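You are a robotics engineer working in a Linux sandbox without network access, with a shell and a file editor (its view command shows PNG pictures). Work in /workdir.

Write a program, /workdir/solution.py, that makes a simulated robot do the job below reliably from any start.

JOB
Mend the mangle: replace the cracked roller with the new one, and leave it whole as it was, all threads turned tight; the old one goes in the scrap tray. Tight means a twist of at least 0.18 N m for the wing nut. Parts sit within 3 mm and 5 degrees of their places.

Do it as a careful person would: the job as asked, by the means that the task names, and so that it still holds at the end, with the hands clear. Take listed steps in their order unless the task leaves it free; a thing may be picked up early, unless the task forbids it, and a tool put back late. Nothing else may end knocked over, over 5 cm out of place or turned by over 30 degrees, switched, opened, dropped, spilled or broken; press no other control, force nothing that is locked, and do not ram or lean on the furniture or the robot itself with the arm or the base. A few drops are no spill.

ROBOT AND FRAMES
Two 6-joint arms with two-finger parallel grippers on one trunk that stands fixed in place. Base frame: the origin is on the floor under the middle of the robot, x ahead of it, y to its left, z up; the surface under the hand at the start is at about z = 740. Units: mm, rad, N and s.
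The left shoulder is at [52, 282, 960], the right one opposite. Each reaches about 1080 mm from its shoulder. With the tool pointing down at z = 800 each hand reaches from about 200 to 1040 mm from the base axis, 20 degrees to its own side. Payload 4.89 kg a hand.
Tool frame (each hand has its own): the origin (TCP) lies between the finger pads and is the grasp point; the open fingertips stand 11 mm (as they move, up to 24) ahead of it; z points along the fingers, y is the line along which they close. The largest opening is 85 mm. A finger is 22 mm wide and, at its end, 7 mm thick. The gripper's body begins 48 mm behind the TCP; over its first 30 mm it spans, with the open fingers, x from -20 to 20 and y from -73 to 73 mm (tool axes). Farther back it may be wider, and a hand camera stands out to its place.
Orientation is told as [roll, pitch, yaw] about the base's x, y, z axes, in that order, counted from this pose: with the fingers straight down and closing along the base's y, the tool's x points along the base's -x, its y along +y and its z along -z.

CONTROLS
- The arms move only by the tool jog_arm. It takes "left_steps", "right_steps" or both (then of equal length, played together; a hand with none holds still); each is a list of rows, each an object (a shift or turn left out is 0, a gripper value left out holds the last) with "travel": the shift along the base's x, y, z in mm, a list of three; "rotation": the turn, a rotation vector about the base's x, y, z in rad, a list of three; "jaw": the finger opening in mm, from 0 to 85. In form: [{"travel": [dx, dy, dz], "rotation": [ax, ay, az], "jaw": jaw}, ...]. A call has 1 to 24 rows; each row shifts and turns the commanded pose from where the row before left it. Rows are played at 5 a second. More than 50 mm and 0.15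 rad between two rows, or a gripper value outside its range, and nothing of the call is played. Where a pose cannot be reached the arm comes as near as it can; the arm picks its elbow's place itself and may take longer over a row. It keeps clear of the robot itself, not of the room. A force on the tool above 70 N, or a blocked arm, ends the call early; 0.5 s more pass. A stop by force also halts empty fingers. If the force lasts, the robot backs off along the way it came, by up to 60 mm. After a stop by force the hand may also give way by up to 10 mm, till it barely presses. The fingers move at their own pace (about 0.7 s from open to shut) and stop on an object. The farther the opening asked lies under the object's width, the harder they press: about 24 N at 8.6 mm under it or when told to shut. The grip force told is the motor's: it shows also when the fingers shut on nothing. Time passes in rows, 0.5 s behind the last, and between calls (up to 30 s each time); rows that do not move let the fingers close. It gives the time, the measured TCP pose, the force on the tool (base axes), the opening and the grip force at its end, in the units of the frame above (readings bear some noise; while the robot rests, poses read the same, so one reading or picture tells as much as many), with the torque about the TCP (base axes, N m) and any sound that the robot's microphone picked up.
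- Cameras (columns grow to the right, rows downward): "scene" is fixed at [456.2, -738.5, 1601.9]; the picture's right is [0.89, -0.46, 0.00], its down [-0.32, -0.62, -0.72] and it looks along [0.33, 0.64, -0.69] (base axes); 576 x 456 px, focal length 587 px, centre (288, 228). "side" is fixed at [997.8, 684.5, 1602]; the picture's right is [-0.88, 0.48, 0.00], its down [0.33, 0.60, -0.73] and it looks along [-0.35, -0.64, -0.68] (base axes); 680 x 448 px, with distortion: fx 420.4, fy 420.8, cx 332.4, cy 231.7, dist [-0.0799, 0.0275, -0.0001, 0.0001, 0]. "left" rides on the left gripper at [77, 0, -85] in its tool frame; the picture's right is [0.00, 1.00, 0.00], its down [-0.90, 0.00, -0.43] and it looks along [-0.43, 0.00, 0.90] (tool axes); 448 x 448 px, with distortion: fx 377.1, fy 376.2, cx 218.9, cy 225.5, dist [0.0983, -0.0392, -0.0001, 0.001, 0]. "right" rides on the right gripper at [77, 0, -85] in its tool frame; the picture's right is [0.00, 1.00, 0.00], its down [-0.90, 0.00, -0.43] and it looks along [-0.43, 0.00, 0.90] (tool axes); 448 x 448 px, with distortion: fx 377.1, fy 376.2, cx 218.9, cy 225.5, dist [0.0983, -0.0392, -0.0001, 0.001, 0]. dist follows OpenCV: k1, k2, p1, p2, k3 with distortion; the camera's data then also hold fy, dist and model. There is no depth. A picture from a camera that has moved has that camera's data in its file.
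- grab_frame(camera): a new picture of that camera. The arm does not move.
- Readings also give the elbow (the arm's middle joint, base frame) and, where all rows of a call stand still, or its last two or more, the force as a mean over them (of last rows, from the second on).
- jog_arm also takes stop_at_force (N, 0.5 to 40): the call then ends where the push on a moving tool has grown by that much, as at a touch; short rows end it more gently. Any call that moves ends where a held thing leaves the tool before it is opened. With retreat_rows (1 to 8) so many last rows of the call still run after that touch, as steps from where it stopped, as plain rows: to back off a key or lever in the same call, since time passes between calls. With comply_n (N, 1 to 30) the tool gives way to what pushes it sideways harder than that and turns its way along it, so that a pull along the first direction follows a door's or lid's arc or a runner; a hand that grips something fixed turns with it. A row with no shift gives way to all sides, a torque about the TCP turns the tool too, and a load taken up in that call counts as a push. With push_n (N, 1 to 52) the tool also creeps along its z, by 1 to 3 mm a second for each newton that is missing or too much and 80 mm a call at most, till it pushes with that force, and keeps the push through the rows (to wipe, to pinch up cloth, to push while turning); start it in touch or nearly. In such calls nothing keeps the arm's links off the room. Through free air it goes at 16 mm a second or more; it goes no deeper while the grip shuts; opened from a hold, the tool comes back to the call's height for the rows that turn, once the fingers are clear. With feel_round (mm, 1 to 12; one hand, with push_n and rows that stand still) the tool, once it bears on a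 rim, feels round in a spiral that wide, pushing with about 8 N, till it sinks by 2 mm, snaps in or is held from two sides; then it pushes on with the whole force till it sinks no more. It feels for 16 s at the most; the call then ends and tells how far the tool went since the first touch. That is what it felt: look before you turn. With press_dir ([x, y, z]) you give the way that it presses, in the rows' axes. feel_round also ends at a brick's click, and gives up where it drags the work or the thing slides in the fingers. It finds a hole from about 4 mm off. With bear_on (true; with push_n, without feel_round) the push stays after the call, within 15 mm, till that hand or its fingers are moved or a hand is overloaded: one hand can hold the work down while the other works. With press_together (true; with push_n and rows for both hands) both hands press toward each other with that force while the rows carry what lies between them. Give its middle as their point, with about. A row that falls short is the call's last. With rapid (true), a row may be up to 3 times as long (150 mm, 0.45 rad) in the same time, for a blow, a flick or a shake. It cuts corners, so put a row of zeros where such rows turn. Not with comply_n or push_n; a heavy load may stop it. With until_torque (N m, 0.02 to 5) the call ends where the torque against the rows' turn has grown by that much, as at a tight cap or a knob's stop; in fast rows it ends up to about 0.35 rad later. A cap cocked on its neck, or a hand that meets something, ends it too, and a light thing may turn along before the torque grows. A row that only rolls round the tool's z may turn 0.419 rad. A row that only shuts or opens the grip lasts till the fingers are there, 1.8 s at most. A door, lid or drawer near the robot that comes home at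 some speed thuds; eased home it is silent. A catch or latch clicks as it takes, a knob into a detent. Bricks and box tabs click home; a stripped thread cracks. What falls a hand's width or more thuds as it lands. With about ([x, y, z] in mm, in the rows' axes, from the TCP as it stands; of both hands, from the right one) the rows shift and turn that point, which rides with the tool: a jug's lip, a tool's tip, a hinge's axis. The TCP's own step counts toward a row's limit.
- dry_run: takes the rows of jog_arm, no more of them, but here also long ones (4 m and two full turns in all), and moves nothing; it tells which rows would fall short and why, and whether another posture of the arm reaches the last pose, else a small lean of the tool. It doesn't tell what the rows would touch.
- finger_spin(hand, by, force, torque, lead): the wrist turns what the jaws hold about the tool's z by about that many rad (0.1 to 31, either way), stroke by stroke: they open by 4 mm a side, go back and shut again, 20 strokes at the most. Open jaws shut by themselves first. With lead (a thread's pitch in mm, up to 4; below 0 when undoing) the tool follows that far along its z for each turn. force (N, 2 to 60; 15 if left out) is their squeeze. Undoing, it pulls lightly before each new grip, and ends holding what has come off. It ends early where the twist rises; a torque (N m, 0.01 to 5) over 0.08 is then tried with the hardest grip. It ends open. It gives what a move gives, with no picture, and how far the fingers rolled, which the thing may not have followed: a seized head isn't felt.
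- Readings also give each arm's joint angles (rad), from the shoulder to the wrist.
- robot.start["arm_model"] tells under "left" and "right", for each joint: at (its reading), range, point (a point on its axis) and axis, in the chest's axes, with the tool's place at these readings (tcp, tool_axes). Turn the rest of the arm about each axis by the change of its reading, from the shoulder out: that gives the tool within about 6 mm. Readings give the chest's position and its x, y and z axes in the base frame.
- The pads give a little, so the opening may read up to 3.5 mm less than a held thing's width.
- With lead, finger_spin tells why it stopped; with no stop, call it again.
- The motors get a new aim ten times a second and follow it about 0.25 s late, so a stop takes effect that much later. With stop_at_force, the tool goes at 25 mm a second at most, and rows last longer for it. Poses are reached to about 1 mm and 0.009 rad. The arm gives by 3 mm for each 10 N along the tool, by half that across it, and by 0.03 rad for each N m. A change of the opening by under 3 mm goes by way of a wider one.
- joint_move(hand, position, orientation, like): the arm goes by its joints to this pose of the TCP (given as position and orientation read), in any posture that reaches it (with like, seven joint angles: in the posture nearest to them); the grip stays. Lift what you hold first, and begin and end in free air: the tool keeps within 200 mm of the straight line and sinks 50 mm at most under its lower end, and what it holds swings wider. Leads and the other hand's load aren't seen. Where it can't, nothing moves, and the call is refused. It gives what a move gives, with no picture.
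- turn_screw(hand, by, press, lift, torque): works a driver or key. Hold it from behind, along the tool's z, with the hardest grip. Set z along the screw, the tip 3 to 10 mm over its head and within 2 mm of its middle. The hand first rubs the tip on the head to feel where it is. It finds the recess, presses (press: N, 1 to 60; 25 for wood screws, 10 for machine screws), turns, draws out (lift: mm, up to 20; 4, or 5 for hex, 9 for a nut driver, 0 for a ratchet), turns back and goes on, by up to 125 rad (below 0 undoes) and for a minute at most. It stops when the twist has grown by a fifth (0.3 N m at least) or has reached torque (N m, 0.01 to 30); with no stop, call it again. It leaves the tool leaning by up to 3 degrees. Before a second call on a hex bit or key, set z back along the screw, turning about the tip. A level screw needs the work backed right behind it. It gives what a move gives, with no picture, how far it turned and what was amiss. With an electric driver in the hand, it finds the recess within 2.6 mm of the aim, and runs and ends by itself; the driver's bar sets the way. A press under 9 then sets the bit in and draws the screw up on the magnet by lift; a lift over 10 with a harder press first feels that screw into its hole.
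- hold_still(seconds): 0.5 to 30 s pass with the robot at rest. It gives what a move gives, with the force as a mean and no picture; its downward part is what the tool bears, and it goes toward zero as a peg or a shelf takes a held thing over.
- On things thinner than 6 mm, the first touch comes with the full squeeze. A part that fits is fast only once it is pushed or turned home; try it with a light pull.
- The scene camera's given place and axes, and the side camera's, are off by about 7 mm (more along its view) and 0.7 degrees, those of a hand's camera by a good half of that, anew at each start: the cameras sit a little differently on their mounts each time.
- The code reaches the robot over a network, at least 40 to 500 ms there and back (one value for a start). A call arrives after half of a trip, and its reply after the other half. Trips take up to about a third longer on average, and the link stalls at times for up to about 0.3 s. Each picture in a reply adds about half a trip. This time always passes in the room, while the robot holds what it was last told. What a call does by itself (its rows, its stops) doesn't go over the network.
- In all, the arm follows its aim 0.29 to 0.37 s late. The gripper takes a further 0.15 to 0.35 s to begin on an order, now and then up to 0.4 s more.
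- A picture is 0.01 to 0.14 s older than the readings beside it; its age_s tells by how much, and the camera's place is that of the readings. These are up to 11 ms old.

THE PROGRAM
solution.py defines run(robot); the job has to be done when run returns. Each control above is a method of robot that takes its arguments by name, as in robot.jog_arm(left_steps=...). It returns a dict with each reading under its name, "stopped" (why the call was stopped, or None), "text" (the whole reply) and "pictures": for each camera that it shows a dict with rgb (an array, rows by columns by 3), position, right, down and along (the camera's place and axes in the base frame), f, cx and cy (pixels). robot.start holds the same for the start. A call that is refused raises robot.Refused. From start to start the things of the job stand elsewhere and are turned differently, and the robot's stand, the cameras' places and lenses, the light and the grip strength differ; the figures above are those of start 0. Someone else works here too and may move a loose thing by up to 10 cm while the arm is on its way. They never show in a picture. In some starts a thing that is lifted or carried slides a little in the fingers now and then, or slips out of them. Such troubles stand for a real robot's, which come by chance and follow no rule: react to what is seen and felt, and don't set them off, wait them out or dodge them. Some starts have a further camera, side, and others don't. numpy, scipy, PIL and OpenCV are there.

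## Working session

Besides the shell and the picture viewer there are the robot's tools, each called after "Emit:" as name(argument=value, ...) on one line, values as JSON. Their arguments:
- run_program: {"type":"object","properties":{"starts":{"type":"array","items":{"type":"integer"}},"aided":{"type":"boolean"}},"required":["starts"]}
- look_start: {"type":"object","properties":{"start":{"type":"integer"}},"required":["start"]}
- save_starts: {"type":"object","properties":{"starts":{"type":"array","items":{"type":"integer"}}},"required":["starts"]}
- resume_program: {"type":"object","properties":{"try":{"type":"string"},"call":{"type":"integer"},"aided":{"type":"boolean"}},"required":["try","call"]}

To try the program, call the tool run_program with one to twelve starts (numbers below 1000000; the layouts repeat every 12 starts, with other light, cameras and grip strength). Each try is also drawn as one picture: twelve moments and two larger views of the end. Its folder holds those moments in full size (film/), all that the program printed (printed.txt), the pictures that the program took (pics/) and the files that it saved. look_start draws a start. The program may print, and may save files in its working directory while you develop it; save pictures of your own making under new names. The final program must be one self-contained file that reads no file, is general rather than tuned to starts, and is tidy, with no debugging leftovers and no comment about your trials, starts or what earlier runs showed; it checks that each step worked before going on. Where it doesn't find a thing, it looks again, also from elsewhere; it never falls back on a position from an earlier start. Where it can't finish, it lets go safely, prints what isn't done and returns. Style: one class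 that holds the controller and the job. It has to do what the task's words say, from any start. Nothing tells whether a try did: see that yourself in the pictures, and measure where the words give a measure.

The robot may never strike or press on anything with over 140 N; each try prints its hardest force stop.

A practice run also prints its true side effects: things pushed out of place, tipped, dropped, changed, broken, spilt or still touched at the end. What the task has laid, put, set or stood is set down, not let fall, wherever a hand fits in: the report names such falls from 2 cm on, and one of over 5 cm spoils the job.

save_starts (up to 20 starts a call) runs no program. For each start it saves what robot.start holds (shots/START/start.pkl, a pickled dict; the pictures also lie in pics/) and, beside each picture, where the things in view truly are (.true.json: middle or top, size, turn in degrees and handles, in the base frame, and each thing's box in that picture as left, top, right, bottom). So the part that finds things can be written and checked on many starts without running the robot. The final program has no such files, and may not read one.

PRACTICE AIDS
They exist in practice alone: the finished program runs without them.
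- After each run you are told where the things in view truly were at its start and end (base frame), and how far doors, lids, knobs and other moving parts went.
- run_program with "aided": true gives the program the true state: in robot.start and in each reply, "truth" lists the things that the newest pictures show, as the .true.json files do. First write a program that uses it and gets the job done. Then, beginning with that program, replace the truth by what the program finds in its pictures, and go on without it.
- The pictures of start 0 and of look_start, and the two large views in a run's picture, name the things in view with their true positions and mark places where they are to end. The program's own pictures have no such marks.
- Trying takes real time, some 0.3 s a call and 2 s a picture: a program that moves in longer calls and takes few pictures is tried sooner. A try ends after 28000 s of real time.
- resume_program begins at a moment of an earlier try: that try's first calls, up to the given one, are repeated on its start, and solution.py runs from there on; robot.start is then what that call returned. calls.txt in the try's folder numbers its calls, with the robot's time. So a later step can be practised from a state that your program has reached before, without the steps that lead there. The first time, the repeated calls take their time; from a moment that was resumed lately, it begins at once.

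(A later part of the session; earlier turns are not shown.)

View /workdir/tmp/scenes0.png

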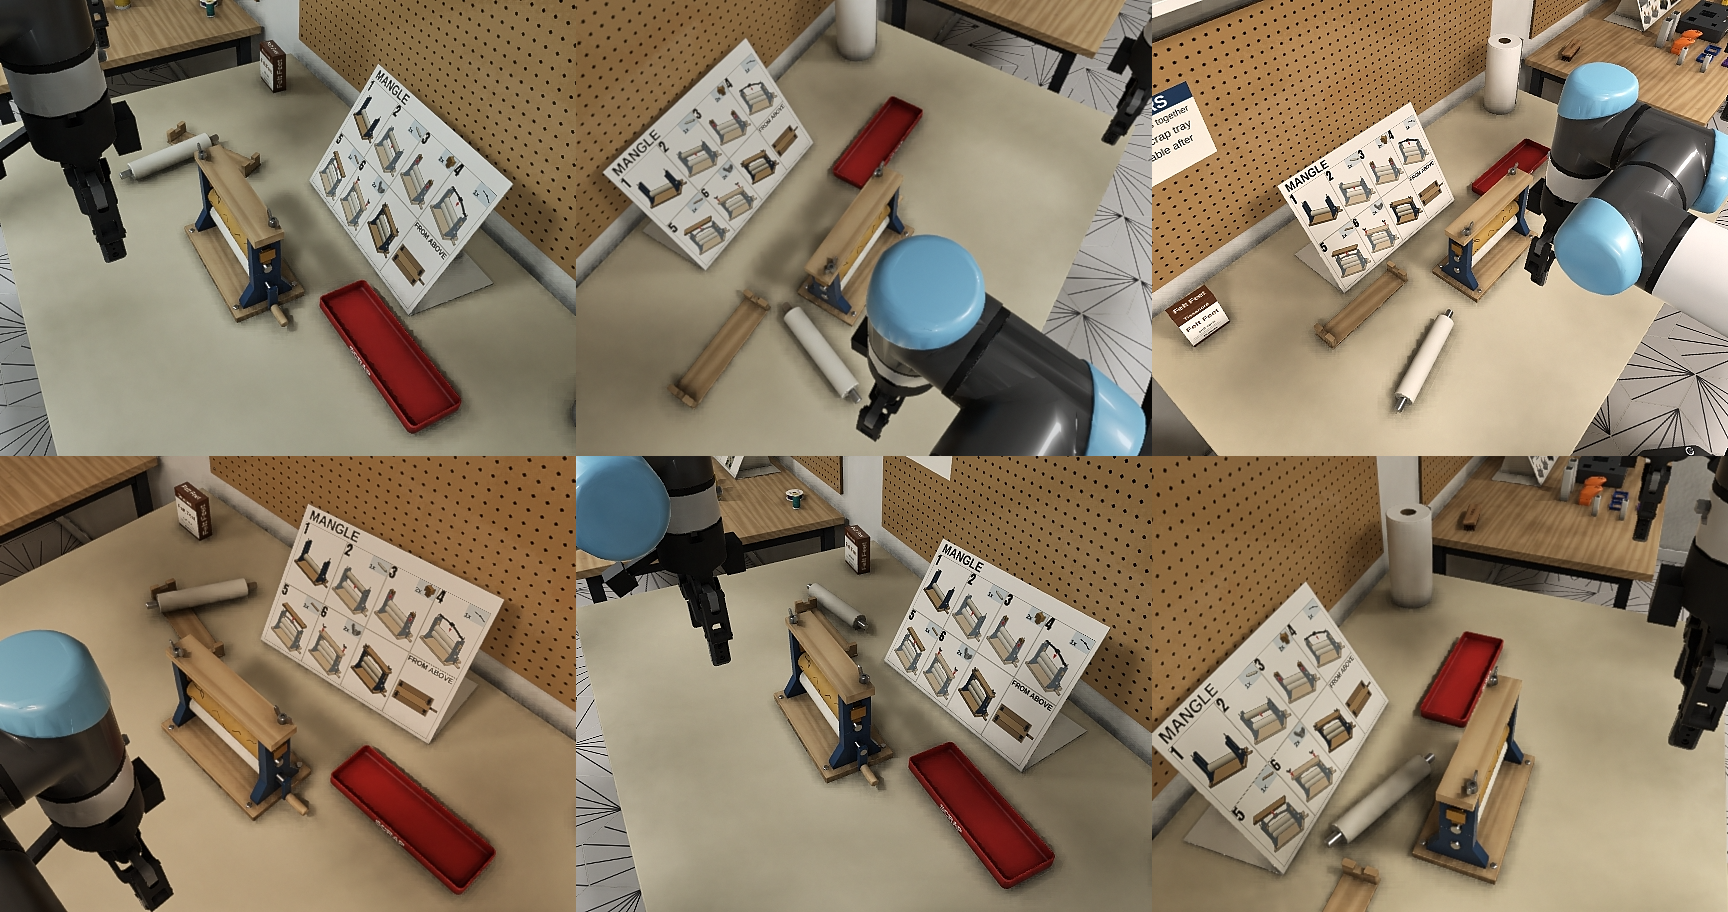

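View /workdir/tmp/scenes1.png

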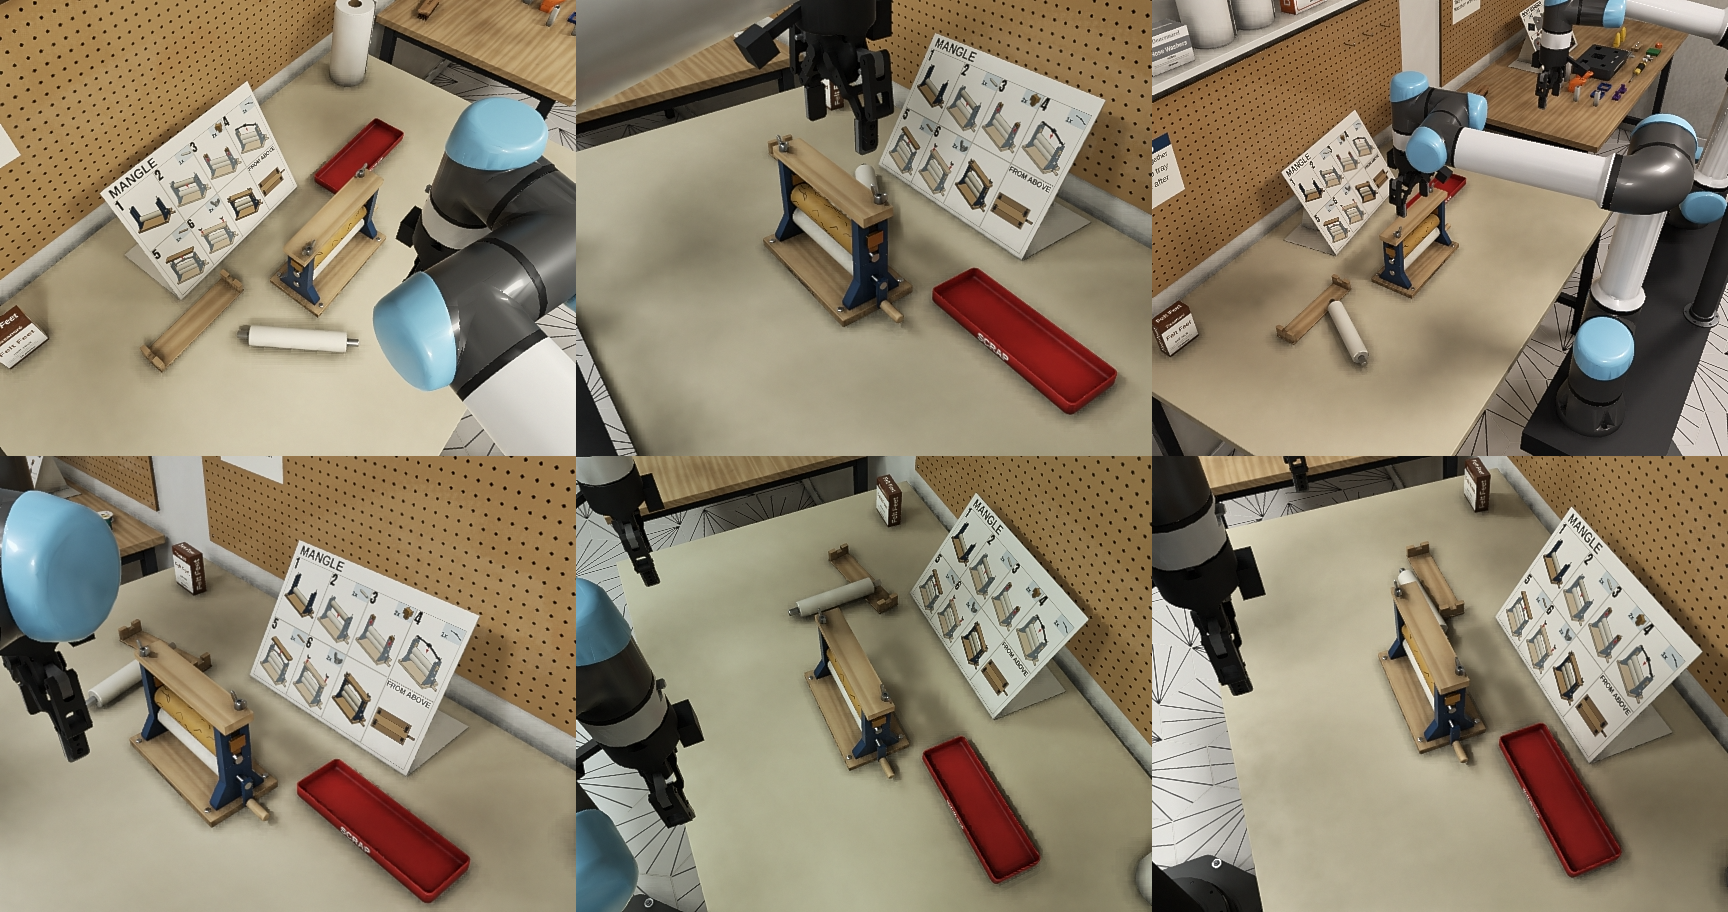

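```bash
cd /workdir; python3 -c "
import json,pickle
for i in range(12):
    s=pickle.load(open(f'shots/{i}/start.pkl','rb'))
    print(i,s['left_position'],s['right_position'],s['left_orientation'],s['chest position'],s['chest axes'][0], list(s['pictures']), s['pictures']['scene']['position'],s['pictures']['left']['f'],s['pictures']['left']['rgb'].shape)
    seen={}
    for c in s['pictures']:
        for t in json.load(open(f'shots/{i}/pics/000_{c}.true.json'))['things']:
            t.pop('box',None)
            seen[json.dumps(t)]=t
    for t in seen.values(): print('   ',t)
"
```

```text
0 [608.2, 254.6, 1146.2] [491.8, -269.1, 1189.1] [0.0, 0.0, 0.0] [-0.1, -0.0, 960.0] [1.0, -0.0002, 0.0] ['scene', 'right', 'left', 'side'] [ 456.2 -738.5 1601.9] 377.1 (448, 448, 3)
    {'name': 'new roller', 'centre': [727.0, 363.0, 765.0], 'size': [252.0, 42.0, 42.0], 'yaw': 6.0, 'tilt': 2, 'foot_top_z': [739.0, 790.0]}
    {'name': 'bearing block', 'centre': [744.0, 112.0, 870.0], 'size': [29.0, 28.0, 38.0], 'yaw': -90.0, 'tilt': 0, 'foot_top_z': [851.0, 889.0]}
    {'name': 'bearing block', 'centre': [744.0, -112.0, 870.0], 'size': [29.0, 28.0, 38.0], 'yaw': -90.0, 'tilt': 0, 'foot_top_z': [851.0, 889.0]}
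    {'name': 'leaf spring', 'centre': [744.0, 0.0, 902.0], 'size': [242.0, 28.0, 26.0], 'yaw': -90.0, 'tilt': 0, 'foot_top_z': [889.0, 915.0]}
    {'name': 'top bar', 'centre': [744.0, 0.0, 923.0], 'size': [270.0, 54.0, 16.0], 'yaw': -90.0, 'tilt': 0, 'foot_top_z': [915.0, 931.0]}
    {'name': 'wing nut', 'centre': [726.0, 112.0, 942.0], 'size': [38.0, 17.0, 22.0], 'yaw': -90.0, 'tilt': 0, 'foot_top_z': [931.0, 953.0]}
    {'name': 'wing nut', 'centre': [762.0, -112.0, 942.0], 'size': [38.0, 17.0, 22.0], 'yaw': -90.0, 'tilt': 0, 'foot_top_z': [931.0, 953.0]}
    {'name': 'cracked roller', 'centre': [744.0, 0.0, 843.0], 'size': [252.0, 42.0, 42.0], 'yaw': -90.0, 'tilt': 0, 'foot_top_z': [822.0, 864.0]}
    {'name': 'scrap', 'top': [874.0, -310.0, 744.0], 'size': [284.0, 94.0], 'yaw': -90.0}
1 [561.1, 219.4, 1162.9] [469.4, -306.3, 1162.0] [0.0, 0.0, 0.0] [0.1, -0.0, 960.0] [1.0, 0.0, 0.0] ['scene', 'right', 'left', 'side'] [ 525.7  345.5 1751.7] 377.1 (448, 448, 3)
    {'name': 'new roller', 'centre': [749.0, 163.0, 761.0], 'size': [252.0, 42.0, 42.0], 'yaw': -20.0, 'tilt': 0, 'foot_top_z': [740.0, 782.0]}
    {'name': 'bearing block', 'centre': [794.0, 62.0, 870.0], 'size': [29.0, 28.0, 38.0], 'yaw': -90.0, 'tilt': 0, 'foot_top_z': [851.0, 889.0]}
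    {'name': 'bearing block', 'centre': [794.0, -162.0, 870.0], 'size': [29.0, 28.0, 38.0], 'yaw': -90.0, 'tilt': 0, 'foot_top_z': [851.0, 889.0]}
    {'name': 'leaf spring', 'centre': [794.0, -50.0, 902.0], 'size': [242.0, 28.0, 26.0], 'yaw': -90.0, 'tilt': 0, 'foot_top_z': [889.0, 915.0]}
    {'name': 'top bar', 'centre': [794.0, -50.0, 923.0], 'size': [270.0, 54.0, 16.0], 'yaw': -90.0, 'tilt': 0, 'foot_top_z': [915.0, 931.0]}
    {'name': 'wing nut', 'centre': [776.0, 62.0, 942.0], 'size': [38.0, 17.0, 22.0], 'yaw': -90.0, 'tilt': 0, 'foot_top_z': [931.0, 953.0]}
    {'name': 'wing nut', 'centre': [812.0, -162.0, 942.0], 'size': [38.0, 17.0, 22.0], 'yaw': -90.0, 'tilt': 0, 'foot_top_z': [931.0, 953.0]}
    {'name': 'cracked roller', 'centre': [794.0, -50.0, 843.0], 'size': [252.0, 42.0, 42.0], 'yaw': -90.0, 'tilt': 0, 'foot_top_z': [822.0, 864.0]}
    {'name': 'scrap', 'top': [924.0, -360.0, 744.0], 'size': [284.0, 94.0], 'yaw': -90.0}
2 [535.1, 269.2, 1135.3] [444.7, -165.4, 1220.7] [0.0, 0.0, 0.0] [0.1, 0.1, 960.1] [1.0, 0.0, 0.0] ['scene', 'right', 'left', 'side'] [ 368.4  719.8 1683.3] 377.1 (448, 448, 3)
    {'name': 'new roller', 'centre': [718.0, 373.0, 761.0], 'size': [252.0, 42.0, 42.0], 'yaw': 105.0, 'tilt': 0, 'foot_top_z': [740.0, 782.0]}
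    {'name': 'bearing block', 'centre': [794.0, 162.0, 870.0], 'size': [29.0, 28.0, 38.0], 'yaw': -90.0, 'tilt': 0, 'foot_top_z': [851.0, 889.0]}
    {'name': 'bearing block', 'centre': [794.0, -62.0, 870.0], 'size': [29.0, 28.0, 38.0], 'yaw': -90.0, 'tilt': 0, 'foot_top_z': [851.0, 889.0]}
    {'name': 'leaf spring', 'centre': [794.0, 50.0, 902.0], 'size': [242.0, 28.0, 26.0], 'yaw': -90.0, 'tilt': 0, 'foot_top_z': [889.0, 915.0]}
    {'name': 'top bar', 'centre': [794.0, 50.0, 923.0], 'size': [270.0, 54.0, 16.0], 'yaw': -90.0, 'tilt': 0, 'foot_top_z': [915.0, 931.0]}
    {'name': 'wing nut', 'centre': [776.0, 162.0, 942.0], 'size': [38.0, 17.0, 22.0], 'yaw': -90.0, 'tilt': 0, 'foot_top_z': [931.0, 953.0]}
    {'name': 'wing nut', 'centre': [812.0, -62.0, 942.0], 'size': [38.0, 17.0, 22.0], 'yaw': -90.0, 'tilt': 0, 'foot_top_z': [931.0, 953.0]}
    {'name': 'cracked roller', 'centre': [794.0, 50.0, 843.0], 'size': [252.0, 42.0, 42.0], 'yaw': -90.0, 'tilt': 0, 'foot_top_z': [822.0, 864.0]}
    {'name': 'scrap', 'top': [924.0, -260.0, 744.0], 'size': [284.0, 94.0], 'yaw': -90.0}
3 [444.5, 165.8, 1234.9] [479.4, -290.1, 1131.6] [0.0, 0.0, 0.0] [0.1, 0.1, 960.0] [1.0, -0.0002, 0.0] ['scene', 'right', 'left', 'side'] [ 414.4 -587.8 1737.9] 377.1 (448, 448, 3)
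    {'name': 'new roller', 'centre': [1000.0, 303.0, 765.0], 'size': [252.0, 42.0, 42.0], 'yaw': -24.0, 'tilt': 16, 'foot_top_z': [734.0, 796.0]}
    {'name': 'bearing block', 'centre': [794.0, 62.0, 870.0], 'size': [29.0, 28.0, 38.0], 'yaw': -90.0, 'tilt': 0, 'foot_top_z': [851.0, 889.0]}
    {'name': 'bearing block', 'centre': [794.0, -162.0, 870.0], 'size': [29.0, 28.0, 38.0], 'yaw': -90.0, 'tilt': 0, 'foot_top_z': [851.0, 889.0]}
    {'name': 'leaf spring', 'centre': [794.0, -50.0, 902.0], 'size': [242.0, 28.0, 26.0], 'yaw': -90.0, 'tilt': 0, 'foot_top_z': [889.0, 915.0]}
    {'name': 'top bar', 'centre': [794.0, -50.0, 923.0], 'size': [270.0, 54.0, 16.0], 'yaw': -90.0, 'tilt': 0, 'foot_top_z': [915.0, 931.0]}
    {'name': 'wing nut', 'centre': [776.0, 62.0, 942.0], 'size': [38.0, 17.0, 22.0], 'yaw': -90.0, 'tilt': 0, 'foot_top_z': [931.0, 953.0]}
    {'name': 'wing nut', 'centre': [812.0, -162.0, 942.0], 'size': [38.0, 17.0, 22.0], 'yaw': -90.0, 'tilt': 0, 'foot_top_z': [931.0, 953.0]}
    {'name': 'cracked roller', 'centre': [794.0, -50.0, 843.0], 'size': [252.0, 42.0, 42.0], 'yaw': -90.0, 'tilt': 0, 'foot_top_z': [822.0, 864.0]}
    {'name': 'scrap', 'top': [924.0, -360.0, 744.0], 'size': [284.0, 94.0], 'yaw': -90.0}
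4 [454.5, 135.0, 1201.3] [516.1, -219.0, 1136.1] [0.0, 0.0, 0.0] [0.3, 0.0, 959.9] [1.0, -0.0002, 0.0] ['scene', 'right', 'left', 'side'] [ 407.2 -825.4 1538.6] 377.1 (448, 448, 3)
    {'name': 'new roller', 'centre': [941.0, 333.0, 761.0], 'size': [252.0, 42.0, 42.0], 'yaw': -80.0, 'tilt': 0, 'foot_top_z': [740.0, 782.0]}
    {'name': 'bearing block', 'centre': [744.0, 62.0, 870.0], 'size': [29.0, 28.0, 38.0], 'yaw': -90.0, 'tilt': 0, 'foot_top_z': [851.0, 889.0]}
    {'name': 'bearing block', 'centre': [744.0, -162.0, 870.0], 'size': [29.0, 28.0, 38.0], 'yaw': -90.0, 'tilt': 0, 'foot_top_z': [851.0, 889.0]}
    {'name': 'leaf spring', 'centre': [744.0, -50.0, 902.0], 'size': [242.0, 28.0, 26.0], 'yaw': -90.0, 'tilt': 0, 'foot_top_z': [889.0, 915.0]}
    {'name': 'top bar', 'centre': [744.0, -50.0, 923.0], 'size': [270.0, 54.0, 16.0], 'yaw': -90.0, 'tilt': 0, 'foot_top_z': [915.0, 931.0]}
    {'name': 'wing nut', 'centre': [726.0, 62.0, 942.0], 'size': [38.0, 17.0, 22.0], 'yaw': -90.0, 'tilt': 0, 'foot_top_z': [931.0, 953.0]}
    {'name': 'wing nut', 'centre': [762.0, -162.0, 942.0], 'size': [38.0, 17.0, 22.0], 'yaw': -90.0, 'tilt': 0, 'foot_top_z': [931.0, 953.0]}
    {'name': 'cracked roller', 'centre': [744.0, -50.0, 843.0], 'size': [252.0, 42.0, 42.0], 'yaw': -90.0, 'tilt': 0, 'foot_top_z': [822.0, 864.0]}
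    {'name': 'scrap', 'top': [874.0, -360.0, 744.0], 'size': [284.0, 94.0], 'yaw': -90.0}
    {'name': 'mangle crank', 'centre': [744.0, -59.0, 798.0], 'handles': [[744.0, -220.0, 762.0]], 'moves': 'turns', 'axis': [0.0, -1.0, 0.0], 'pivot': [744.0, -50.0, 800.0], 'now': 0.0, 'shut_open': [0.0, 360.0]}
5 [471.9, 302.6, 1202.5] [538.4, -155.2, 1161.6] [0.0, 0.0, 0.0] [-0.1, -0.1, 960.0] [1.0, 0.0, 0.0] ['scene', 'right', 'left', 'side'] [ 553.3  712.3 1529.5] 377.1 (448, 448, 3)
    {'name': 'new roller', 'centre': [850.0, 205.0, 761.0], 'size': [252.0, 42.0, 42.0], 'yaw': -111.0, 'tilt': 0, 'foot_top_z': [740.0, 782.0]}
    {'name': 'bearing block', 'centre': [694.0, 262.0, 870.0], 'size': [29.0, 28.0, 38.0], 'yaw': -90.0, 'tilt': 0, 'foot_top_z': [851.0, 889.0]}
    {'name': 'bearing block', 'centre': [694.0, 38.0, 870.0], 'size': [29.0, 28.0, 38.0], 'yaw': -90.0, 'tilt': 0, 'foot_top_z': [851.0, 889.0]}
    {'name': 'leaf spring', 'centre': [694.0, 150.0, 902.0], 'size': [242.0, 28.0, 26.0], 'yaw': -90.0, 'tilt': 0, 'foot_top_z': [889.0, 915.0]}
    {'name': 'top bar', 'centre': [694.0, 150.0, 923.0], 'size': [270.0, 54.0, 16.0], 'yaw': -90.0, 'tilt': 0, 'foot_top_z': [915.0, 931.0]}
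    {'name': 'wing nut', 'centre': [676.0, 262.0, 942.0], 'size': [38.0, 17.0, 22.0], 'yaw': -90.0, 'tilt': 0, 'foot_top_z': [931.0, 953.0]}
    {'name': 'wing nut', 'centre': [712.0, 38.0, 942.0], 'size': [38.0, 17.0, 22.0], 'yaw': -90.0, 'tilt': 0, 'foot_top_z': [931.0, 953.0]}
    {'name': 'cracked roller', 'centre': [694.0, 150.0, 843.0], 'size': [252.0, 42.0, 42.0], 'yaw': -90.0, 'tilt': 0, 'foot_top_z': [822.0, 864.0]}
    {'name': 'scrap', 'top': [824.0, -160.0, 744.0], 'size': [284.0, 94.0], 'yaw': -90.0}
6 [550.3, 107.4, 1130.6] [490.7, -271.0, 1217.8] [0.0, 0.0, 0.0] [-0.2, -0.1, 960.0] [1.0, -0.0002, 0.0] ['scene', 'right', 'left', 'side'] [ 496.2  461.  1705.2] 377.1 (448, 448, 3)
    {'name': 'new roller', 'centre': [724.0, 155.0, 761.0], 'size': [252.0, 42.0, 42.0], 'yaw': 35.0, 'tilt': 127, 'foot_top_z': [732.0, 790.0]}
    {'name': 'bearing block', 'centre': [794.0, 62.0, 870.0], 'size': [29.0, 28.0, 38.0], 'yaw': -90.0, 'tilt': 0, 'foot_top_z': [851.0, 889.0]}
    {'name': 'bearing block', 'centre': [794.0, -162.0, 870.0], 'size': [29.0, 28.0, 38.0], 'yaw': -90.0, 'tilt': 0, 'foot_top_z': [851.0, 889.0]}
    {'name': 'leaf spring', 'centre': [794.0, -50.0, 902.0], 'size': [242.0, 28.0, 26.0], 'yaw': -90.0, 'tilt': 0, 'foot_top_z': [889.0, 915.0]}
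    {'name': 'top bar', 'centre': [794.0, -50.0, 923.0], 'size': [270.0, 54.0, 16.0], 'yaw': -90.0, 'tilt': 0, 'foot_top_z': [915.0, 931.0]}
    {'name': 'wing nut', 'centre': [776.0, 62.0, 942.0], 'size': [38.0, 17.0, 22.0], 'yaw': -90.0, 'tilt': 0, 'foot_top_z': [931.0, 953.0]}
    {'name': 'wing nut', 'centre': [812.0, -162.0, 942.0], 'size': [38.0, 17.0, 22.0], 'yaw': -90.0, 'tilt': 0, 'foot_top_z': [931.0, 953.0]}
    {'name': 'cracked roller', 'centre': [794.0, -50.0, 843.0], 'size': [252.0, 42.0, 42.0], 'yaw': -90.0, 'tilt': 0, 'foot_top_z': [822.0, 864.0]}
    {'name': 'scrap', 'top': [924.0, -360.0, 744.0], 'size': [284.0, 94.0], 'yaw': -90.0}
    {'name': 'mangle crank', 'centre': [794.0, -59.0, 798.0], 'handles': [[794.0, -220.0, 762.0]], 'moves': 'turns', 'axis': [0.0, -1.0, 0.0], 'pivot': [794.0, -50.0, 800.0], 'now': 0.0, 'shut_open': [0.0, 360.0]}
7 [483.6, 283.8, 1205.1] [463.8, -99.2, 1157.7] [0.0, 0.0, 0.0] [-0.1, -0.0, 959.8] [1.0, 0.0, 0.0] ['scene', 'right', 'left', 'side'] [ 163.1 -598.1 1450. ] 377.1 (448, 448, 3)
    {'name': 'new roller', 'centre': [754.0, 267.0, 761.0], 'size': [252.0, 42.0, 42.0], 'yaw': 60.0, 'tilt': 0, 'foot_top_z': [740.0, 782.0]}
    {'name': 'bearing block', 'centre': [594.0, 262.0, 870.0], 'size': [29.0, 28.0, 38.0], 'yaw': -90.0, 'tilt': 0, 'foot_top_z': [851.0, 889.0]}
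    {'name': 'bearing block', 'centre': [594.0, 38.0, 870.0], 'size': [29.0, 28.0, 38.0], 'yaw': -90.0, 'tilt': 0, 'foot_top_z': [851.0, 889.0]}
    {'name': 'leaf spring', 'centre': [594.0, 150.0, 902.0], 'size': [242.0, 28.0, 26.0], 'yaw': -90.0, 'tilt': 0, 'foot_top_z': [889.0, 915.0]}
    {'name': 'top bar', 'centre': [594.0, 150.0, 923.0], 'size': [270.0, 54.0, 16.0], 'yaw': -90.0, 'tilt': 0, 'foot_top_z': [915.0, 931.0]}
    {'name': 'wing nut', 'centre': [576.0, 262.0, 942.0], 'size': [38.0, 17.0, 22.0], 'yaw': -90.0, 'tilt': 0, 'foot_top_z': [931.0, 953.0]}
    {'name': 'wing nut', 'centre': [612.0, 38.0, 942.0], 'size': [38.0, 17.0, 22.0], 'yaw': -90.0, 'tilt': 0, 'foot_top_z': [931.0, 953.0]}
    {'name': 'cracked roller', 'centre': [594.0, 150.0, 843.0], 'size': [252.0, 42.0, 42.0], 'yaw': -90.0, 'tilt': 0, 'foot_top_z': [822.0, 864.0]}
    {'name': 'scrap', 'top': [724.0, -160.0, 744.0], 'size': [284.0, 94.0], 'yaw': -90.0}
    {'name': 'mangle crank', 'centre': [594.0, 141.0, 798.0], 'handles': [[594.0, -20.0, 762.0]], 'moves': 'turns', 'axis': [0.0, -1.0, 0.0], 'pivot': [594.0, 150.0, 800.0], 'now': 0.0, 'shut_open': [0.0, 360.0]}
8 [544.5, 376.4, 1160.8] [449.0, -153.3, 1214.5] [0.0, 0.0, 0.0] [0.2, -0.2, 960.1] [1.0, 0.0, 0.0] ['scene', 'right', 'left', 'side'] [ -93.5 1306.4 1964.9] 377.1 (448, 448, 3)
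    {'name': 'new roller', 'centre': [692.0, 486.0, 761.0], 'size': [252.0, 42.0, 42.0], 'yaw': -32.0, 'tilt': 0, 'foot_top_z': [740.0, 782.0]}
    {'name': 'bearing block', 'centre': [694.0, 262.0, 870.0], 'size': [29.0, 28.0, 38.0], 'yaw': -90.0, 'tilt': 0, 'foot_top_z': [851.0, 889.0]}
    {'name': 'bearing block', 'centre': [694.0, 38.0, 870.0], 'size': [29.0, 28.0, 38.0], 'yaw': -90.0, 'tilt': 0, 'foot_top_z': [851.0, 889.0]}
    {'name': 'leaf spring', 'centre': [694.0, 150.0, 902.0], 'size': [242.0, 28.0, 26.0], 'yaw': -90.0, 'tilt': 0, 'foot_top_z': [889.0, 915.0]}
    {'name': 'top bar', 'centre': [694.0, 150.0, 923.0], 'size': [270.0, 54.0, 16.0], 'yaw': -90.0, 'tilt': 0, 'foot_top_z': [915.0, 931.0]}
    {'name': 'wing nut', 'centre': [676.0, 262.0, 942.0], 'size': [38.0, 17.0, 22.0], 'yaw': -90.0, 'tilt': 0, 'foot_top_z': [931.0, 953.0]}
    {'name': 'wing nut', 'centre': [712.0, 38.0, 942.0], 'size': [38.0, 17.0, 22.0], 'yaw': -90.0, 'tilt': 0, 'foot_top_z': [931.0, 953.0]}
    {'name': 'cracked roller', 'centre': [694.0, 150.0, 843.0], 'size': [252.0, 42.0, 42.0], 'yaw': -90.0, 'tilt': 0, 'foot_top_z': [822.0, 864.0]}
    {'name': 'scrap', 'top': [824.0, -160.0, 744.0], 'size': [284.0, 94.0], 'yaw': -90.0}
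9 [529.5, 355.6, 1168.4] [468.0, -78.2, 1138.8] [0.0, 0.0, 0.0] [0.0, 0.1, 960.1] [1.0, 0.0, 0.0] ['scene', 'right', 'left', 'side'] [ 334.9 -587.2 1529. ] 377.1 (448, 448, 3)
    {'name': 'new roller', 'centre': [776.0, 452.0, 764.0], 'size': [252.0, 42.0, 42.0], 'yaw': -166.0, 'tilt': 2, 'foot_top_z': [739.0, 789.0]}
    {'name': 'bearing block', 'centre': [744.0, 262.0, 870.0], 'size': [29.0, 28.0, 38.0], 'yaw': -90.0, 'tilt': 0, 'foot_top_z': [851.0, 889.0]}
    {'name': 'bearing block', 'centre': [744.0, 38.0, 870.0], 'size': [29.0, 28.0, 38.0], 'yaw': -90.0, 'tilt': 0, 'foot_top_z': [851.0, 889.0]}
    {'name': 'leaf spring', 'centre': [744.0, 150.0, 902.0], 'size': [242.0, 28.0, 26.0], 'yaw': -90.0, 'tilt': 0, 'foot_top_z': [889.0, 915.0]}
    {'name': 'top bar', 'centre': [744.0, 150.0, 923.0], 'size': [270.0, 54.0, 16.0], 'yaw': -90.0, 'tilt': 0, 'foot_top_z': [915.0, 931.0]}
    {'name': 'wing nut', 'centre': [726.0, 262.0, 942.0], 'size': [38.0, 17.0, 22.0], 'yaw': -90.0, 'tilt': 0, 'foot_top_z': [931.0, 953.0]}
    {'name': 'wing nut', 'centre': [762.0, 38.0, 942.0], 'size': [38.0, 17.0, 22.0], 'yaw': -90.0, 'tilt': 0, 'foot_top_z': [931.0, 953.0]}
    {'name': 'cracked roller', 'centre': [744.0, 150.0, 843.0], 'size': [252.0, 42.0, 42.0], 'yaw': -90.0, 'tilt': 0, 'foot_top_z': [822.0, 864.0]}
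    {'name': 'scrap', 'top': [874.0, -160.0, 744.0], 'size': [284.0, 94.0], 'yaw': -90.0}
10 [504.9, 243.7, 1215.5] [460.2, -115.0, 1182.5] [0.0, 0.0, 0.0] [0.0, 0.0, 960.0] [1.0, 0.0, 0.0] ['scene', 'right', 'left', 'side'] [ 556.6 -453.3 1753.2] 377.1 (448, 448, 3)
    {'name': 'new roller', 'centre': [880.0, 469.0, 764.0], 'size': [252.0, 42.0, 42.0], 'yaw': 0.0, 'tilt': 15, 'foot_top_z': [734.0, 794.0]}
    {'name': 'bearing block', 'centre': [794.0, 262.0, 870.0], 'size': [29.0, 28.0, 38.0], 'yaw': -90.0, 'tilt': 0, 'foot_top_z': [851.0, 889.0]}
    {'name': 'bearing block', 'centre': [794.0, 38.0, 870.0], 'size': [29.0, 28.0, 38.0], 'yaw': -90.0, 'tilt': 0, 'foot_top_z': [851.0, 889.0]}
    {'name': 'leaf spring', 'centre': [794.0, 150.0, 902.0], 'size': [242.0, 28.0, 26.0], 'yaw': -90.0, 'tilt': 0, 'foot_top_z': [889.0, 915.0]}
    {'name': 'top bar', 'centre': [794.0, 150.0, 923.0], 'size': [270.0, 54.0, 16.0], 'yaw': -90.0, 'tilt': 0, 'foot_top_z': [915.0, 931.0]}
    {'name': 'wing nut', 'centre': [776.0, 262.0, 942.0], 'size': [38.0, 17.0, 22.0], 'yaw': -90.0, 'tilt': 0, 'foot_top_z': [931.0, 953.0]}
    {'name': 'wing nut', 'centre': [812.0, 38.0, 942.0], 'size': [38.0, 17.0, 22.0], 'yaw': -90.0, 'tilt': 0, 'foot_top_z': [931.0, 953.0]}
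    {'name': 'cracked roller', 'centre': [794.0, 150.0, 843.0], 'size': [252.0, 42.0, 42.0], 'yaw': -90.0, 'tilt': 0, 'foot_top_z': [822.0, 864.0]}
    {'name': 'scrap', 'top': [924.0, -160.0, 744.0], 'size': [284.0, 94.0], 'yaw': -90.0}
11 [593.9, 262.5, 1169.7] [441.9, -172.7, 1234.6] [0.0, 0.0, 0.0] [0.0, 0.0, 960.1] [1.0, 0.0, 0.0] ['scene', 'right', 'left', 'side'] [ 507.7 -631.7 1699.4] 377.1 (448, 448, 3)
    {'name': 'new roller', 'centre': [817.0, 290.0, 760.0], 'size': [252.0, 42.0, 42.0], 'yaw': 93.0, 'tilt': 15, 'foot_top_z': [735.0, 786.0]}
    {'name': 'bearing block', 'centre': [744.0, 162.0, 870.0], 'size': [29.0, 28.0, 38.0], 'yaw': -90.0, 'tilt': 0, 'foot_top_z': [851.0, 889.0]}
    {'name': 'bearing block', 'centre': [744.0, -62.0, 870.0], 'size': [29.0, 28.0, 38.0], 'yaw': -90.0, 'tilt': 0, 'foot_top_z': [851.0, 889.0]}
    {'name': 'leaf spring', 'centre': [744.0, 50.0, 902.0], 'size': [242.0, 28.0, 26.0], 'yaw': -90.0, 'tilt': 0, 'foot_top_z': [889.0, 915.0]}
    {'name': 'top bar', 'centre': [744.0, 50.0, 923.0], 'size': [270.0, 54.0, 16.0], 'yaw': -90.0, 'tilt': 0, 'foot_top_z': [915.0, 931.0]}
    {'name': 'wing nut', 'centre': [726.0, 162.0, 942.0], 'size': [38.0, 17.0, 22.0], 'yaw': -90.0, 'tilt': 0, 'foot_top_z': [931.0, 953.0]}
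    {'name': 'wing nut', 'centre': [762.0, -62.0, 942.0], 'size': [38.0, 17.0, 22.0], 'yaw': -90.0, 'tilt': 0, 'foot_top_z': [931.0, 953.0]}
    {'name': 'cracked roller', 'centre': [744.0, 50.0, 843.0], 'size': [252.0, 42.0, 42.0], 'yaw': -90.0, 'tilt': 0, 'foot_top_z': [822.0, 864.0]}
    {'name': 'scrap', 'top': [874.0, -260.0, 744.0], 'size': [284.0, 94.0], 'yaw': -90.0}
```

```bash
cd /workdir; mkdir -p dev; cat > dev/base.py <<'EOF'
import pickle
import numpy as np
import cv2
from scipy.spatial.transform import Rotation as Rot

R0 = np.diag([-1.0, 1.0, -1.0])
def rz(a): return Rot.from_rotvec([0, 0, a]).as_matrix()
def ry(a): return Rot.from_rotvec([0, a, 0]).as_matrix()
def rx(a): return Rot.from_rotvec([a, 0, 0]).as_matrix()
CAM = np.array([77, 0, -85.0]); ALONG = np.array([-0.4297, 0, 0.903])

class Base:
    def __init__(self, robot):
        self.r = robot; self.s = robot.start; self.n = 0
        self.cmd = {h: (self.pos(h), self.rot(h)) for h in ('left', 'right')}
    def pos(self, h): return np.array(self.s[h + '_position'], float)
    def rot(self, h): return Rot.from_euler('xyz', self.s[h + '_orientation']).as_matrix() @ R0
    def show(self, h, tag=''):
        s = self.s
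        print(tag, 't', s['clock'], h, s[h + '_position'], s[h + '_orientation'], 'F', s[h + '_wrist_force'], 'M', s[h + '_moment'], 'op', s[h + '_opening'], 'gf', s[h + '_grip_force'], 'J', s[h + '_joint angles'], 'stop', s['stopped'])
    def truth(self, *names):
        for t in self.s.get('truth', []):
            if not names or t['name'] in names: print('    ', {k: v for k, v in t.items() if k not in ('box', 'size')})
    def move(self, h, p=None, R=None, jaw=None, step=45, astep=0.14, tail=0, **kw):
        p0, Rc = self.pos(h), self.rot(h)
        d = np.zeros(3) if p is None else np.array(p, float) - p0
        w = np.zeros(3) if R is None else Rot.from_matrix(R @ Rc.T).as_rotvec()
        n = max(1, int(np.ceil(max(np.linalg.norm(d) / step, np.linalg.norm(w) / astep))))
        rows = [dict(travel=list(d / n), rotation=list(w / n)) for _ in range(n)] + [dict() for _ in range(tail)]
        if jaw is not None: rows[0]['jaw'] = jaw
        for i in range(0, len(rows), 24):
            self.s = self.r.jog_arm(**{h + '_steps': rows[i:i + 24]}, **kw)
            if self.s['stopped']: break
        return self.s
    def look(self, h, target, dist, R):
        p = np.array(target, float) - dist * (R @ ALONG) - R @ CAM
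        self.move(h, p, R); self.show(h, 'look')
        return self.snap(h)
    def snap(self, cam):
        s = self.r.grab_frame(camera=cam)
        pic = s['pictures'][cam]
        pickle.dump(dict(pic=pic, cam=cam, s={k: v for k, v in self.s.items() if k != 'pictures'}, truth=s.get('truth')), open(f'snap{self.n:02d}.pkl', 'wb')); self.n += 1
        if 'truth' in s: self.s['truth'] = s['truth']
        return s
EOF
cat > dev/e1.py <<'EOF'

def run(robot):
    b = Base(robot)
    b.move('right', [450, -400, 1189]); print(b.s['text']); print(b.s.keys(), b.s['pictures'].keys())
    # board
    s = b.look('left', [1060, 0, 870], 380, ry(-0.45) @ R0); print(s['text'], s.keys())
    b.look('left', [1060, 100, 870], 220, ry(-0.45) @ R0)
    b.look('left', [1060, -100, 870], 220, ry(-0.45) @ R0)
    b.move('left', [850, 200, 1150])
    b.look('left', [1200, 450, 1100], 550, ry(-1.0) @ R0)
    # top views
    b.look('left', [744, 0, 931], 300, R0)
    b.look('left', [744, 0, 931], 300, ry(0.44) @ R0)
    b.look('left', [726, 112, 940], 160, R0)
    b.look('left', [726, 112, 940], 170, ry(0.44) @ R0)
    b.move('left', [560, 150, 1100], R0)
    b.look('left', [744, 0, 880], 300, ry(-0.9) @ R0)
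    b.look('left', [744, 90, 890], 200, ry(-1.0) @ R0)
    b.move('left', [560, 300, 1100], R0)
    b.look('left', [744, 112, 880], 220, rz(-1.2) @ ry(-0.6) @ R0)
    b.move('left', [600, 350, 1150], R0)
EOF
cat dev/base.py dev/e1.py > solution.py
```

```text
(no output)
```

Emit:
run_program(starts=[0], aided=true)

```text
start 0: the program ran to its end; ended at 45 s after 27 calls; force stops 0; side effects: none; picture: runs/002_start0/film.png
truly, at the start (base frame, mm): new roller middle [727.0, 363.0, 765.0], turned 6.0 degrees; bearing block middle [744.0, 112.0, 870.0], turned -90.0 degrees; bearing block middle [744.0, -112.0, 870.0], turned -90.0 degrees; leaf spring middle [744.0, 0.0, 902.0], turned -90.0 degrees; top bar middle [744.0, 0.0, 923.0], turned -90.0 degrees; wing nut middle [726.0, 112.0, 942.0], turned -90.0 degrees; wing nut middle [762.0, -112.0, 942.0], turned -90.0 degrees; cracked roller middle [744.0, 0.0, 843.0], turned -90.0 degrees; scrap top [874.0, -310.0, 744.0], turned -90.0 degrees
truly, at the end (base frame, mm): new roller middle [727.0, 363.0, 765.0], turned 6.0 degrees; bearing block middle [744.0, 112.0, 870.0], turned -90.0 degrees; bearing block middle [744.0, -112.0, 870.0], turned -90.0 degrees; leaf spring middle [744.0, 0.0, 902.0], turned -90.0 degrees; top bar middle [744.0, 0.0, 923.0], turned -90.0 degrees; wing nut middle [726.0, 112.0, 942.0], turned -90.0 degrees; wing nut middle [762.0, -112.0, 942.0], turned -90.0 degrees; cracked roller middle [744.0, 0.0, 843.0], turned -90.0 degrees; scrap top [874.0, -310.0, 744.0], turned -90.0 degrees
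truly, parts that move: mangle crank turns from 0 (shut) to 360 (open) degrees: 0 at the start, 0 to 0 on the way, 0 at the end
], [0.0001, 1.0, 0.0], [0.0, 0.0, 1.0]]
dict_keys(['stopped', 'text', 'clock', 'left_position', 'left_orientation', 'left_wrist_force', 'left_moment', 'left_opening', 'left_grip_force', 'left_joint angles', 'left_elbow', 'right_position', 'right_orientation', 'right_wrist_force', 'right_moment', 'right_opening', 'right_grip_force', 'right_joint angles', 'right_elbow', "right joints allow a turn about the tool's z of", 'chest position', 'chest axes', 'truth', 'pictures']) dict_keys([])
look t 4.3 left [869.3, -0.1, 1064.8] [0.002, -0.447, 0.0] F [0.6, -0.1, -0.6] M [0.02, 0.03, 0.02] op 85.1 gf 0.1 J [0.374, 0.876, 0.0, 0.67, 1.963, 1.73, 0.34] stop None
taken dict_keys(['stopped', 'text', 'taken', 'truth', 'pictures'])
look t 6.7 left [994.9, 100.8, 965.0] [-0.002, -0.449, 0.0] F [-0.1, 0.0, -0.1] M [-0.01, 0.02, 0.03] op 85.1 gf 0.0 J [0.216, 1.211, 0.0, 0.281, 1.932, 1.662, 0.195] stop None
look t 8.3 left [993.6, 71.0, 963.8] [-0.005, -0.457, 0.002] F [0.6, 0.7, 0.7] M [0.02, 0.02, 0.0] op 85.1 gf 0.0 J [0.248, 1.319, 0.0, 0.068, 1.833, 1.676, 0.225] stop None
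look t 14.0 left [767.5, 449.9, 1188.0] [0.009, -1.003, -0.009] F [0.0, -0.1, 0.0] M [-0.04, -0.01, 0.01] op 85.1 gf 0.0 J [-0.326, 0.155, 0.0, 1.792, 2.927, 1.297, -0.185] stop None
look t 18.4 left [692.7, 0.9, 1117.7] [-0.005, 0.002, 0.005] F [-0.7, 0.4, 0.3] M [-0.03, 0.01, 0.02] op 85.1 gf 0.0 J [0.407, 0.658, 0.0, 0.75, 1.408, 1.566, 0.412] stop None
look t 20.2 left [720.1, -0.4, 1119.6] [0.0, 0.143, 0.003] F [0.1, -0.6, 0.7] M [-0.02, 0.0, -0.01] op 85.1 gf 0.1 J [0.379, 0.956, 0.0, 0.175, 0.997, 1.518, 0.379] stop None
look t 22.5 left [733.1, 112.7, 999.3] [-0.003, 0.007, 0.002] F [-0.4, -1.2, 0.8] M [0.02, -0.02, 0.04] op 85.1 gf 0.2 J [0.244, 0.607, 0.0, 1.134, 1.737, 1.566, 0.246] stop None
look t 24.8 left [758.9, 112.0, 999.8] [0.0, 0.429, -0.007] F [0.4, -0.4, 0.7] M [0.0, -0.02, 0.01] op 85.1 gf 0.0 J [0.211, 1.096, 0.0, 0.199, 0.874, 1.485, 0.187] stop None
look t 31.6 left [564.5, -0.1, 954.8] [0.0, -0.897, 0.0] F [0.0, -0.5, -0.2] M [0.03, 0.0, 0.02] op 85.1 gf 0.1 J [0.668, 0.463, 0.0, 1.998, 3.238, 2.075, 0.457] stop None
look t 33.5 left [659.5, 90.2, 935.2] [0.005, -1.002, -0.005] F [-0.8, 0.2, -0.6] M [0.0, -0.02, -0.02] op 85.1 gf 0.1 J [0.433, 0.578, 0.0, 2.005, 3.541, 1.932, 0.241] stop None
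look t 41.2 left [716.1, 186.2, 963.6] [0.0, -0.595, -1.197] F [-0.3, -0.2, -0.2] M [-0.01, 0.01, 0.01] op 85.1 gf 0.1 J [-0.044, 0.412, 0.0, 1.714, 2.342, 1.011, -1.178] stop None
```

```bash
cd /workdir; ls runs runs/002_start0 runs/002_start0/pics; head -30 runs/002_start0/printed.txt; cat runs/002_start0/calls.txt | head -10; ls
cat > dev/sheet.py <<'EOF'
import sys, glob, pickle, numpy as np
from PIL import Image, ImageDraw
def sheet(files, out, cols=3, scale=1.0):
    ims=[]
    for f in files:
        im = Image.fromarray(pickle.load(open(f,'rb'))['pic']['rgb']) if f.endswith('pkl') else Image.open(f).convert('RGB')
        im = im.resize((int(im.width*scale),int(im.height*scale)),Image.LANCZOS)
        ImageDraw.Draw(im).text((3,3),f[-34:],fill=(255,255,0))
        ims.append(im)
    w=max(i.width for i in ims); h=max(i.height for i in ims)
    W=Image.new('RGB',(w*cols,h*((len(ims)+cols-1)//cols)))
    for k,i in enumerate(ims): W.paste(i,((k%cols)*w,(k//cols)*h))
    W.save(out)
if __name__=='__main__':
    sheet(sys.argv[4:], sys.argv[1], int(sys.argv[2]), float(sys.argv[3]))
EOF
```

```text
runs:
002_start0

runs/002_start0:
calls.txt
film
film.png
pics
printed.txt
snap00.pkl
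snap01.pkl
snap02.pkl
snap03.pkl
snap04.pkl
snap05.pkl
snap06.pkl
snap07.pkl
snap08.pkl
snap09.pkl
snap10.pkl
solution.py

runs/002_start0/pics:
000_left.json
000_left.png
000_right.json
000_right.png
000_scene.json
000_scene.png
000_side.json
000_side.png
003_left.json
003_left.png
006_left.json
006_left.png
008_left.json
008_left.png
012_left.json
012_left.png
015_left.json
015_left.png
017_left.json
017_left.png
019_left.json
019_left.png
022_left.json
022_left.png
026_left.json
026_left.png
028_left.json
028_left.png
032_left.json
032_left.png
clock: 1.6
left_position: [608.2, 254.5, 1146.3]
left_orientation: [0.0, 0.0, 0.0]
left_wrist_force: [0.4, -0.5, -0.1]
left_moment: [-0.03, -0.03, 0.0]
left_opening: 85.1
left_grip_force: 0.1
left_joint angles: [0.056, 0.154, 0.0, 1.396, 1.55, 1.571, 0.056]
left_elbow: [123.1, 410.6, 1379.8]
right_position: [448.9, -400.0, 1189.3]
right_orientation: [0.003, -0.002, 0.0]
right_wrist_force: [0.1, -0.4, 0.5]
right_moment: [0.04, 0.01, 0.0]
right_opening: 85.4
right_grip_force: 0.3
right_joint angles: [-0.302, -0.29, 0.0, 1.696, 1.407, 1.567, -0.302]
right_elbow: [-54.6, -377.8, 1368.0]
right joints allow a turn about the tool's z of: [3.316, -2.618]
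chest position: [-0.1, -0.0, 960.0]
chest axes: [[1.0, -0.0001, 0.0], [0.0001, 1.0, 0.0], [0.0, 0.0, 1.0]]
dict_keys(['stopped', 'text', 'clock', 'left_position', 'left_orientation', 'left_wrist_force', 'left_moment', 'left_opening', 'left_grip_force', 'left_joint angles', 'left_elbow', 'right_position', 'right_orientation', 'right_wrist_force', 'right_moment', 'right_opening', 'right_grip_force', 'right_joint angles', 'right_elbow', "right joints allow a turn about the tool's z of", 'chest position', 'chest axes', 'truth', 'pictures']) dict_keys([])
look t 4.3 left [869.3, -0.1, 1064.8] [0.002, -0.447, 0.0] F [0.6, -0.1, -0.6] M [0.02, 0.03, 0.02] op 85.1 gf 0.1 J [0.374, 0.876, 0.0, 0.67, 1.963, 1.73, 0.34] stop None
taken dict_keys(['stopped', 'text', 'taken', 'truth', 'pictures'])
look t 6.7 left [994.9, 100.8, 965.0] [-0.002, -0.449, 0.0] F [-0.1, 0.0, -0.1] M [-0.01, 0.02, 0.03] op 85.1 gf 0.0 J [0.216, 1.211, 0.0, 0.281, 1.932, 1.662, 0.195] stop None
look t 8.3 left [993.6, 71.0, 963.8] [-0.005, -0.457, 0.002] F [0.6, 0.7, 0.7] M [0.02, 0.02, 0.0] op 85.1 gf 0.0 J [0.248, 1.319, 0.0, 0.068, 1.833, 1.676, 0.225] stop None
look t 14.0 left [767.5, 449.9, 1188.0] [0.009, -1.003, -0.009] F [0.0, -0.1, 0.0] M [-0.04, -0.01, 0.01] op 85.1 gf 0.0 J [-0.326, 0.155, 0.0, 1.792, 2.927, 1.297, -0.185] stop None
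look t 18.4 left [692.7, 0.9, 1117.7] [-0.005, 0.002, 0.005] F [-0.7, 0.4, 0.3] M [-0.03, 0.01, 0.02] op 85.1 gf 0.0 J [0.407, 0.658, 0.0, 0.75, 1.408, 1.566, 0.412] stop None
look t 20.2 left [720.1, -0.4, 1119.6] [0.0, 0.143, 0.003] F [0.1, -0.6, 0.7] M [-0.02, 0.0, -0.01] op 85.1 gf 0.1 J [0.379, 0.956, 0.0, 0.175, 0.997, 1.518, 0.379] stop None
look t 22.5 left [733.1, 112.7, 999.3] [-0.003, 0.007, 0.002] F [-0.4, -1.2, 0.8] M [0.02, -0.02, 0.04] op 85.1 gf 0.2 J [0.244, 0.607, 0.0, 1.134, 1.737, 1.566, 0.246] stop None
look t 24.8 left [758.9, 112.0, 999.8] [0.0, 0.429, -0.007] F [0.4, -0.4, 0.7] M [0.0, -0.02, 0.01] op 85.1 gf 0.0 J [0.211, 1.096, 0.0, 0.199, 0.874, 1.485, 0.187] stop None
1 1.6 s jog_arm
2 4.3 s jog_arm
3 4.6 s grab_frame
4 6.7 s jog_arm
5 6.9 s grab_frame
6 8.3 s jog_arm
7 8.6 s grab_frame
8 11.8 s jog_arm
9 14.0 s jog_arm
10 14.2 s grab_frame
dev
pics
runs
shots
solution.py
start0
tmp
```

```bash
cd /workdir; R=runs/002_start0; python3 dev/sheet.py tmp/a.png 2 1.8 $R/snap0[0-3].pkl; python3 -c "
from PIL import Image
Image.open('tmp/a.png').rotate(180).save('tmp/a.png')"; python3 dev/sheet.py tmp/b.png 2 1.8 $R/snap0[4-7].pkl;  python3 dev/sheet.py tmp/c.png 2 1.8 $R/snap0[89].pkl $R/snap10.pkl
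```

```text
(no output)
```

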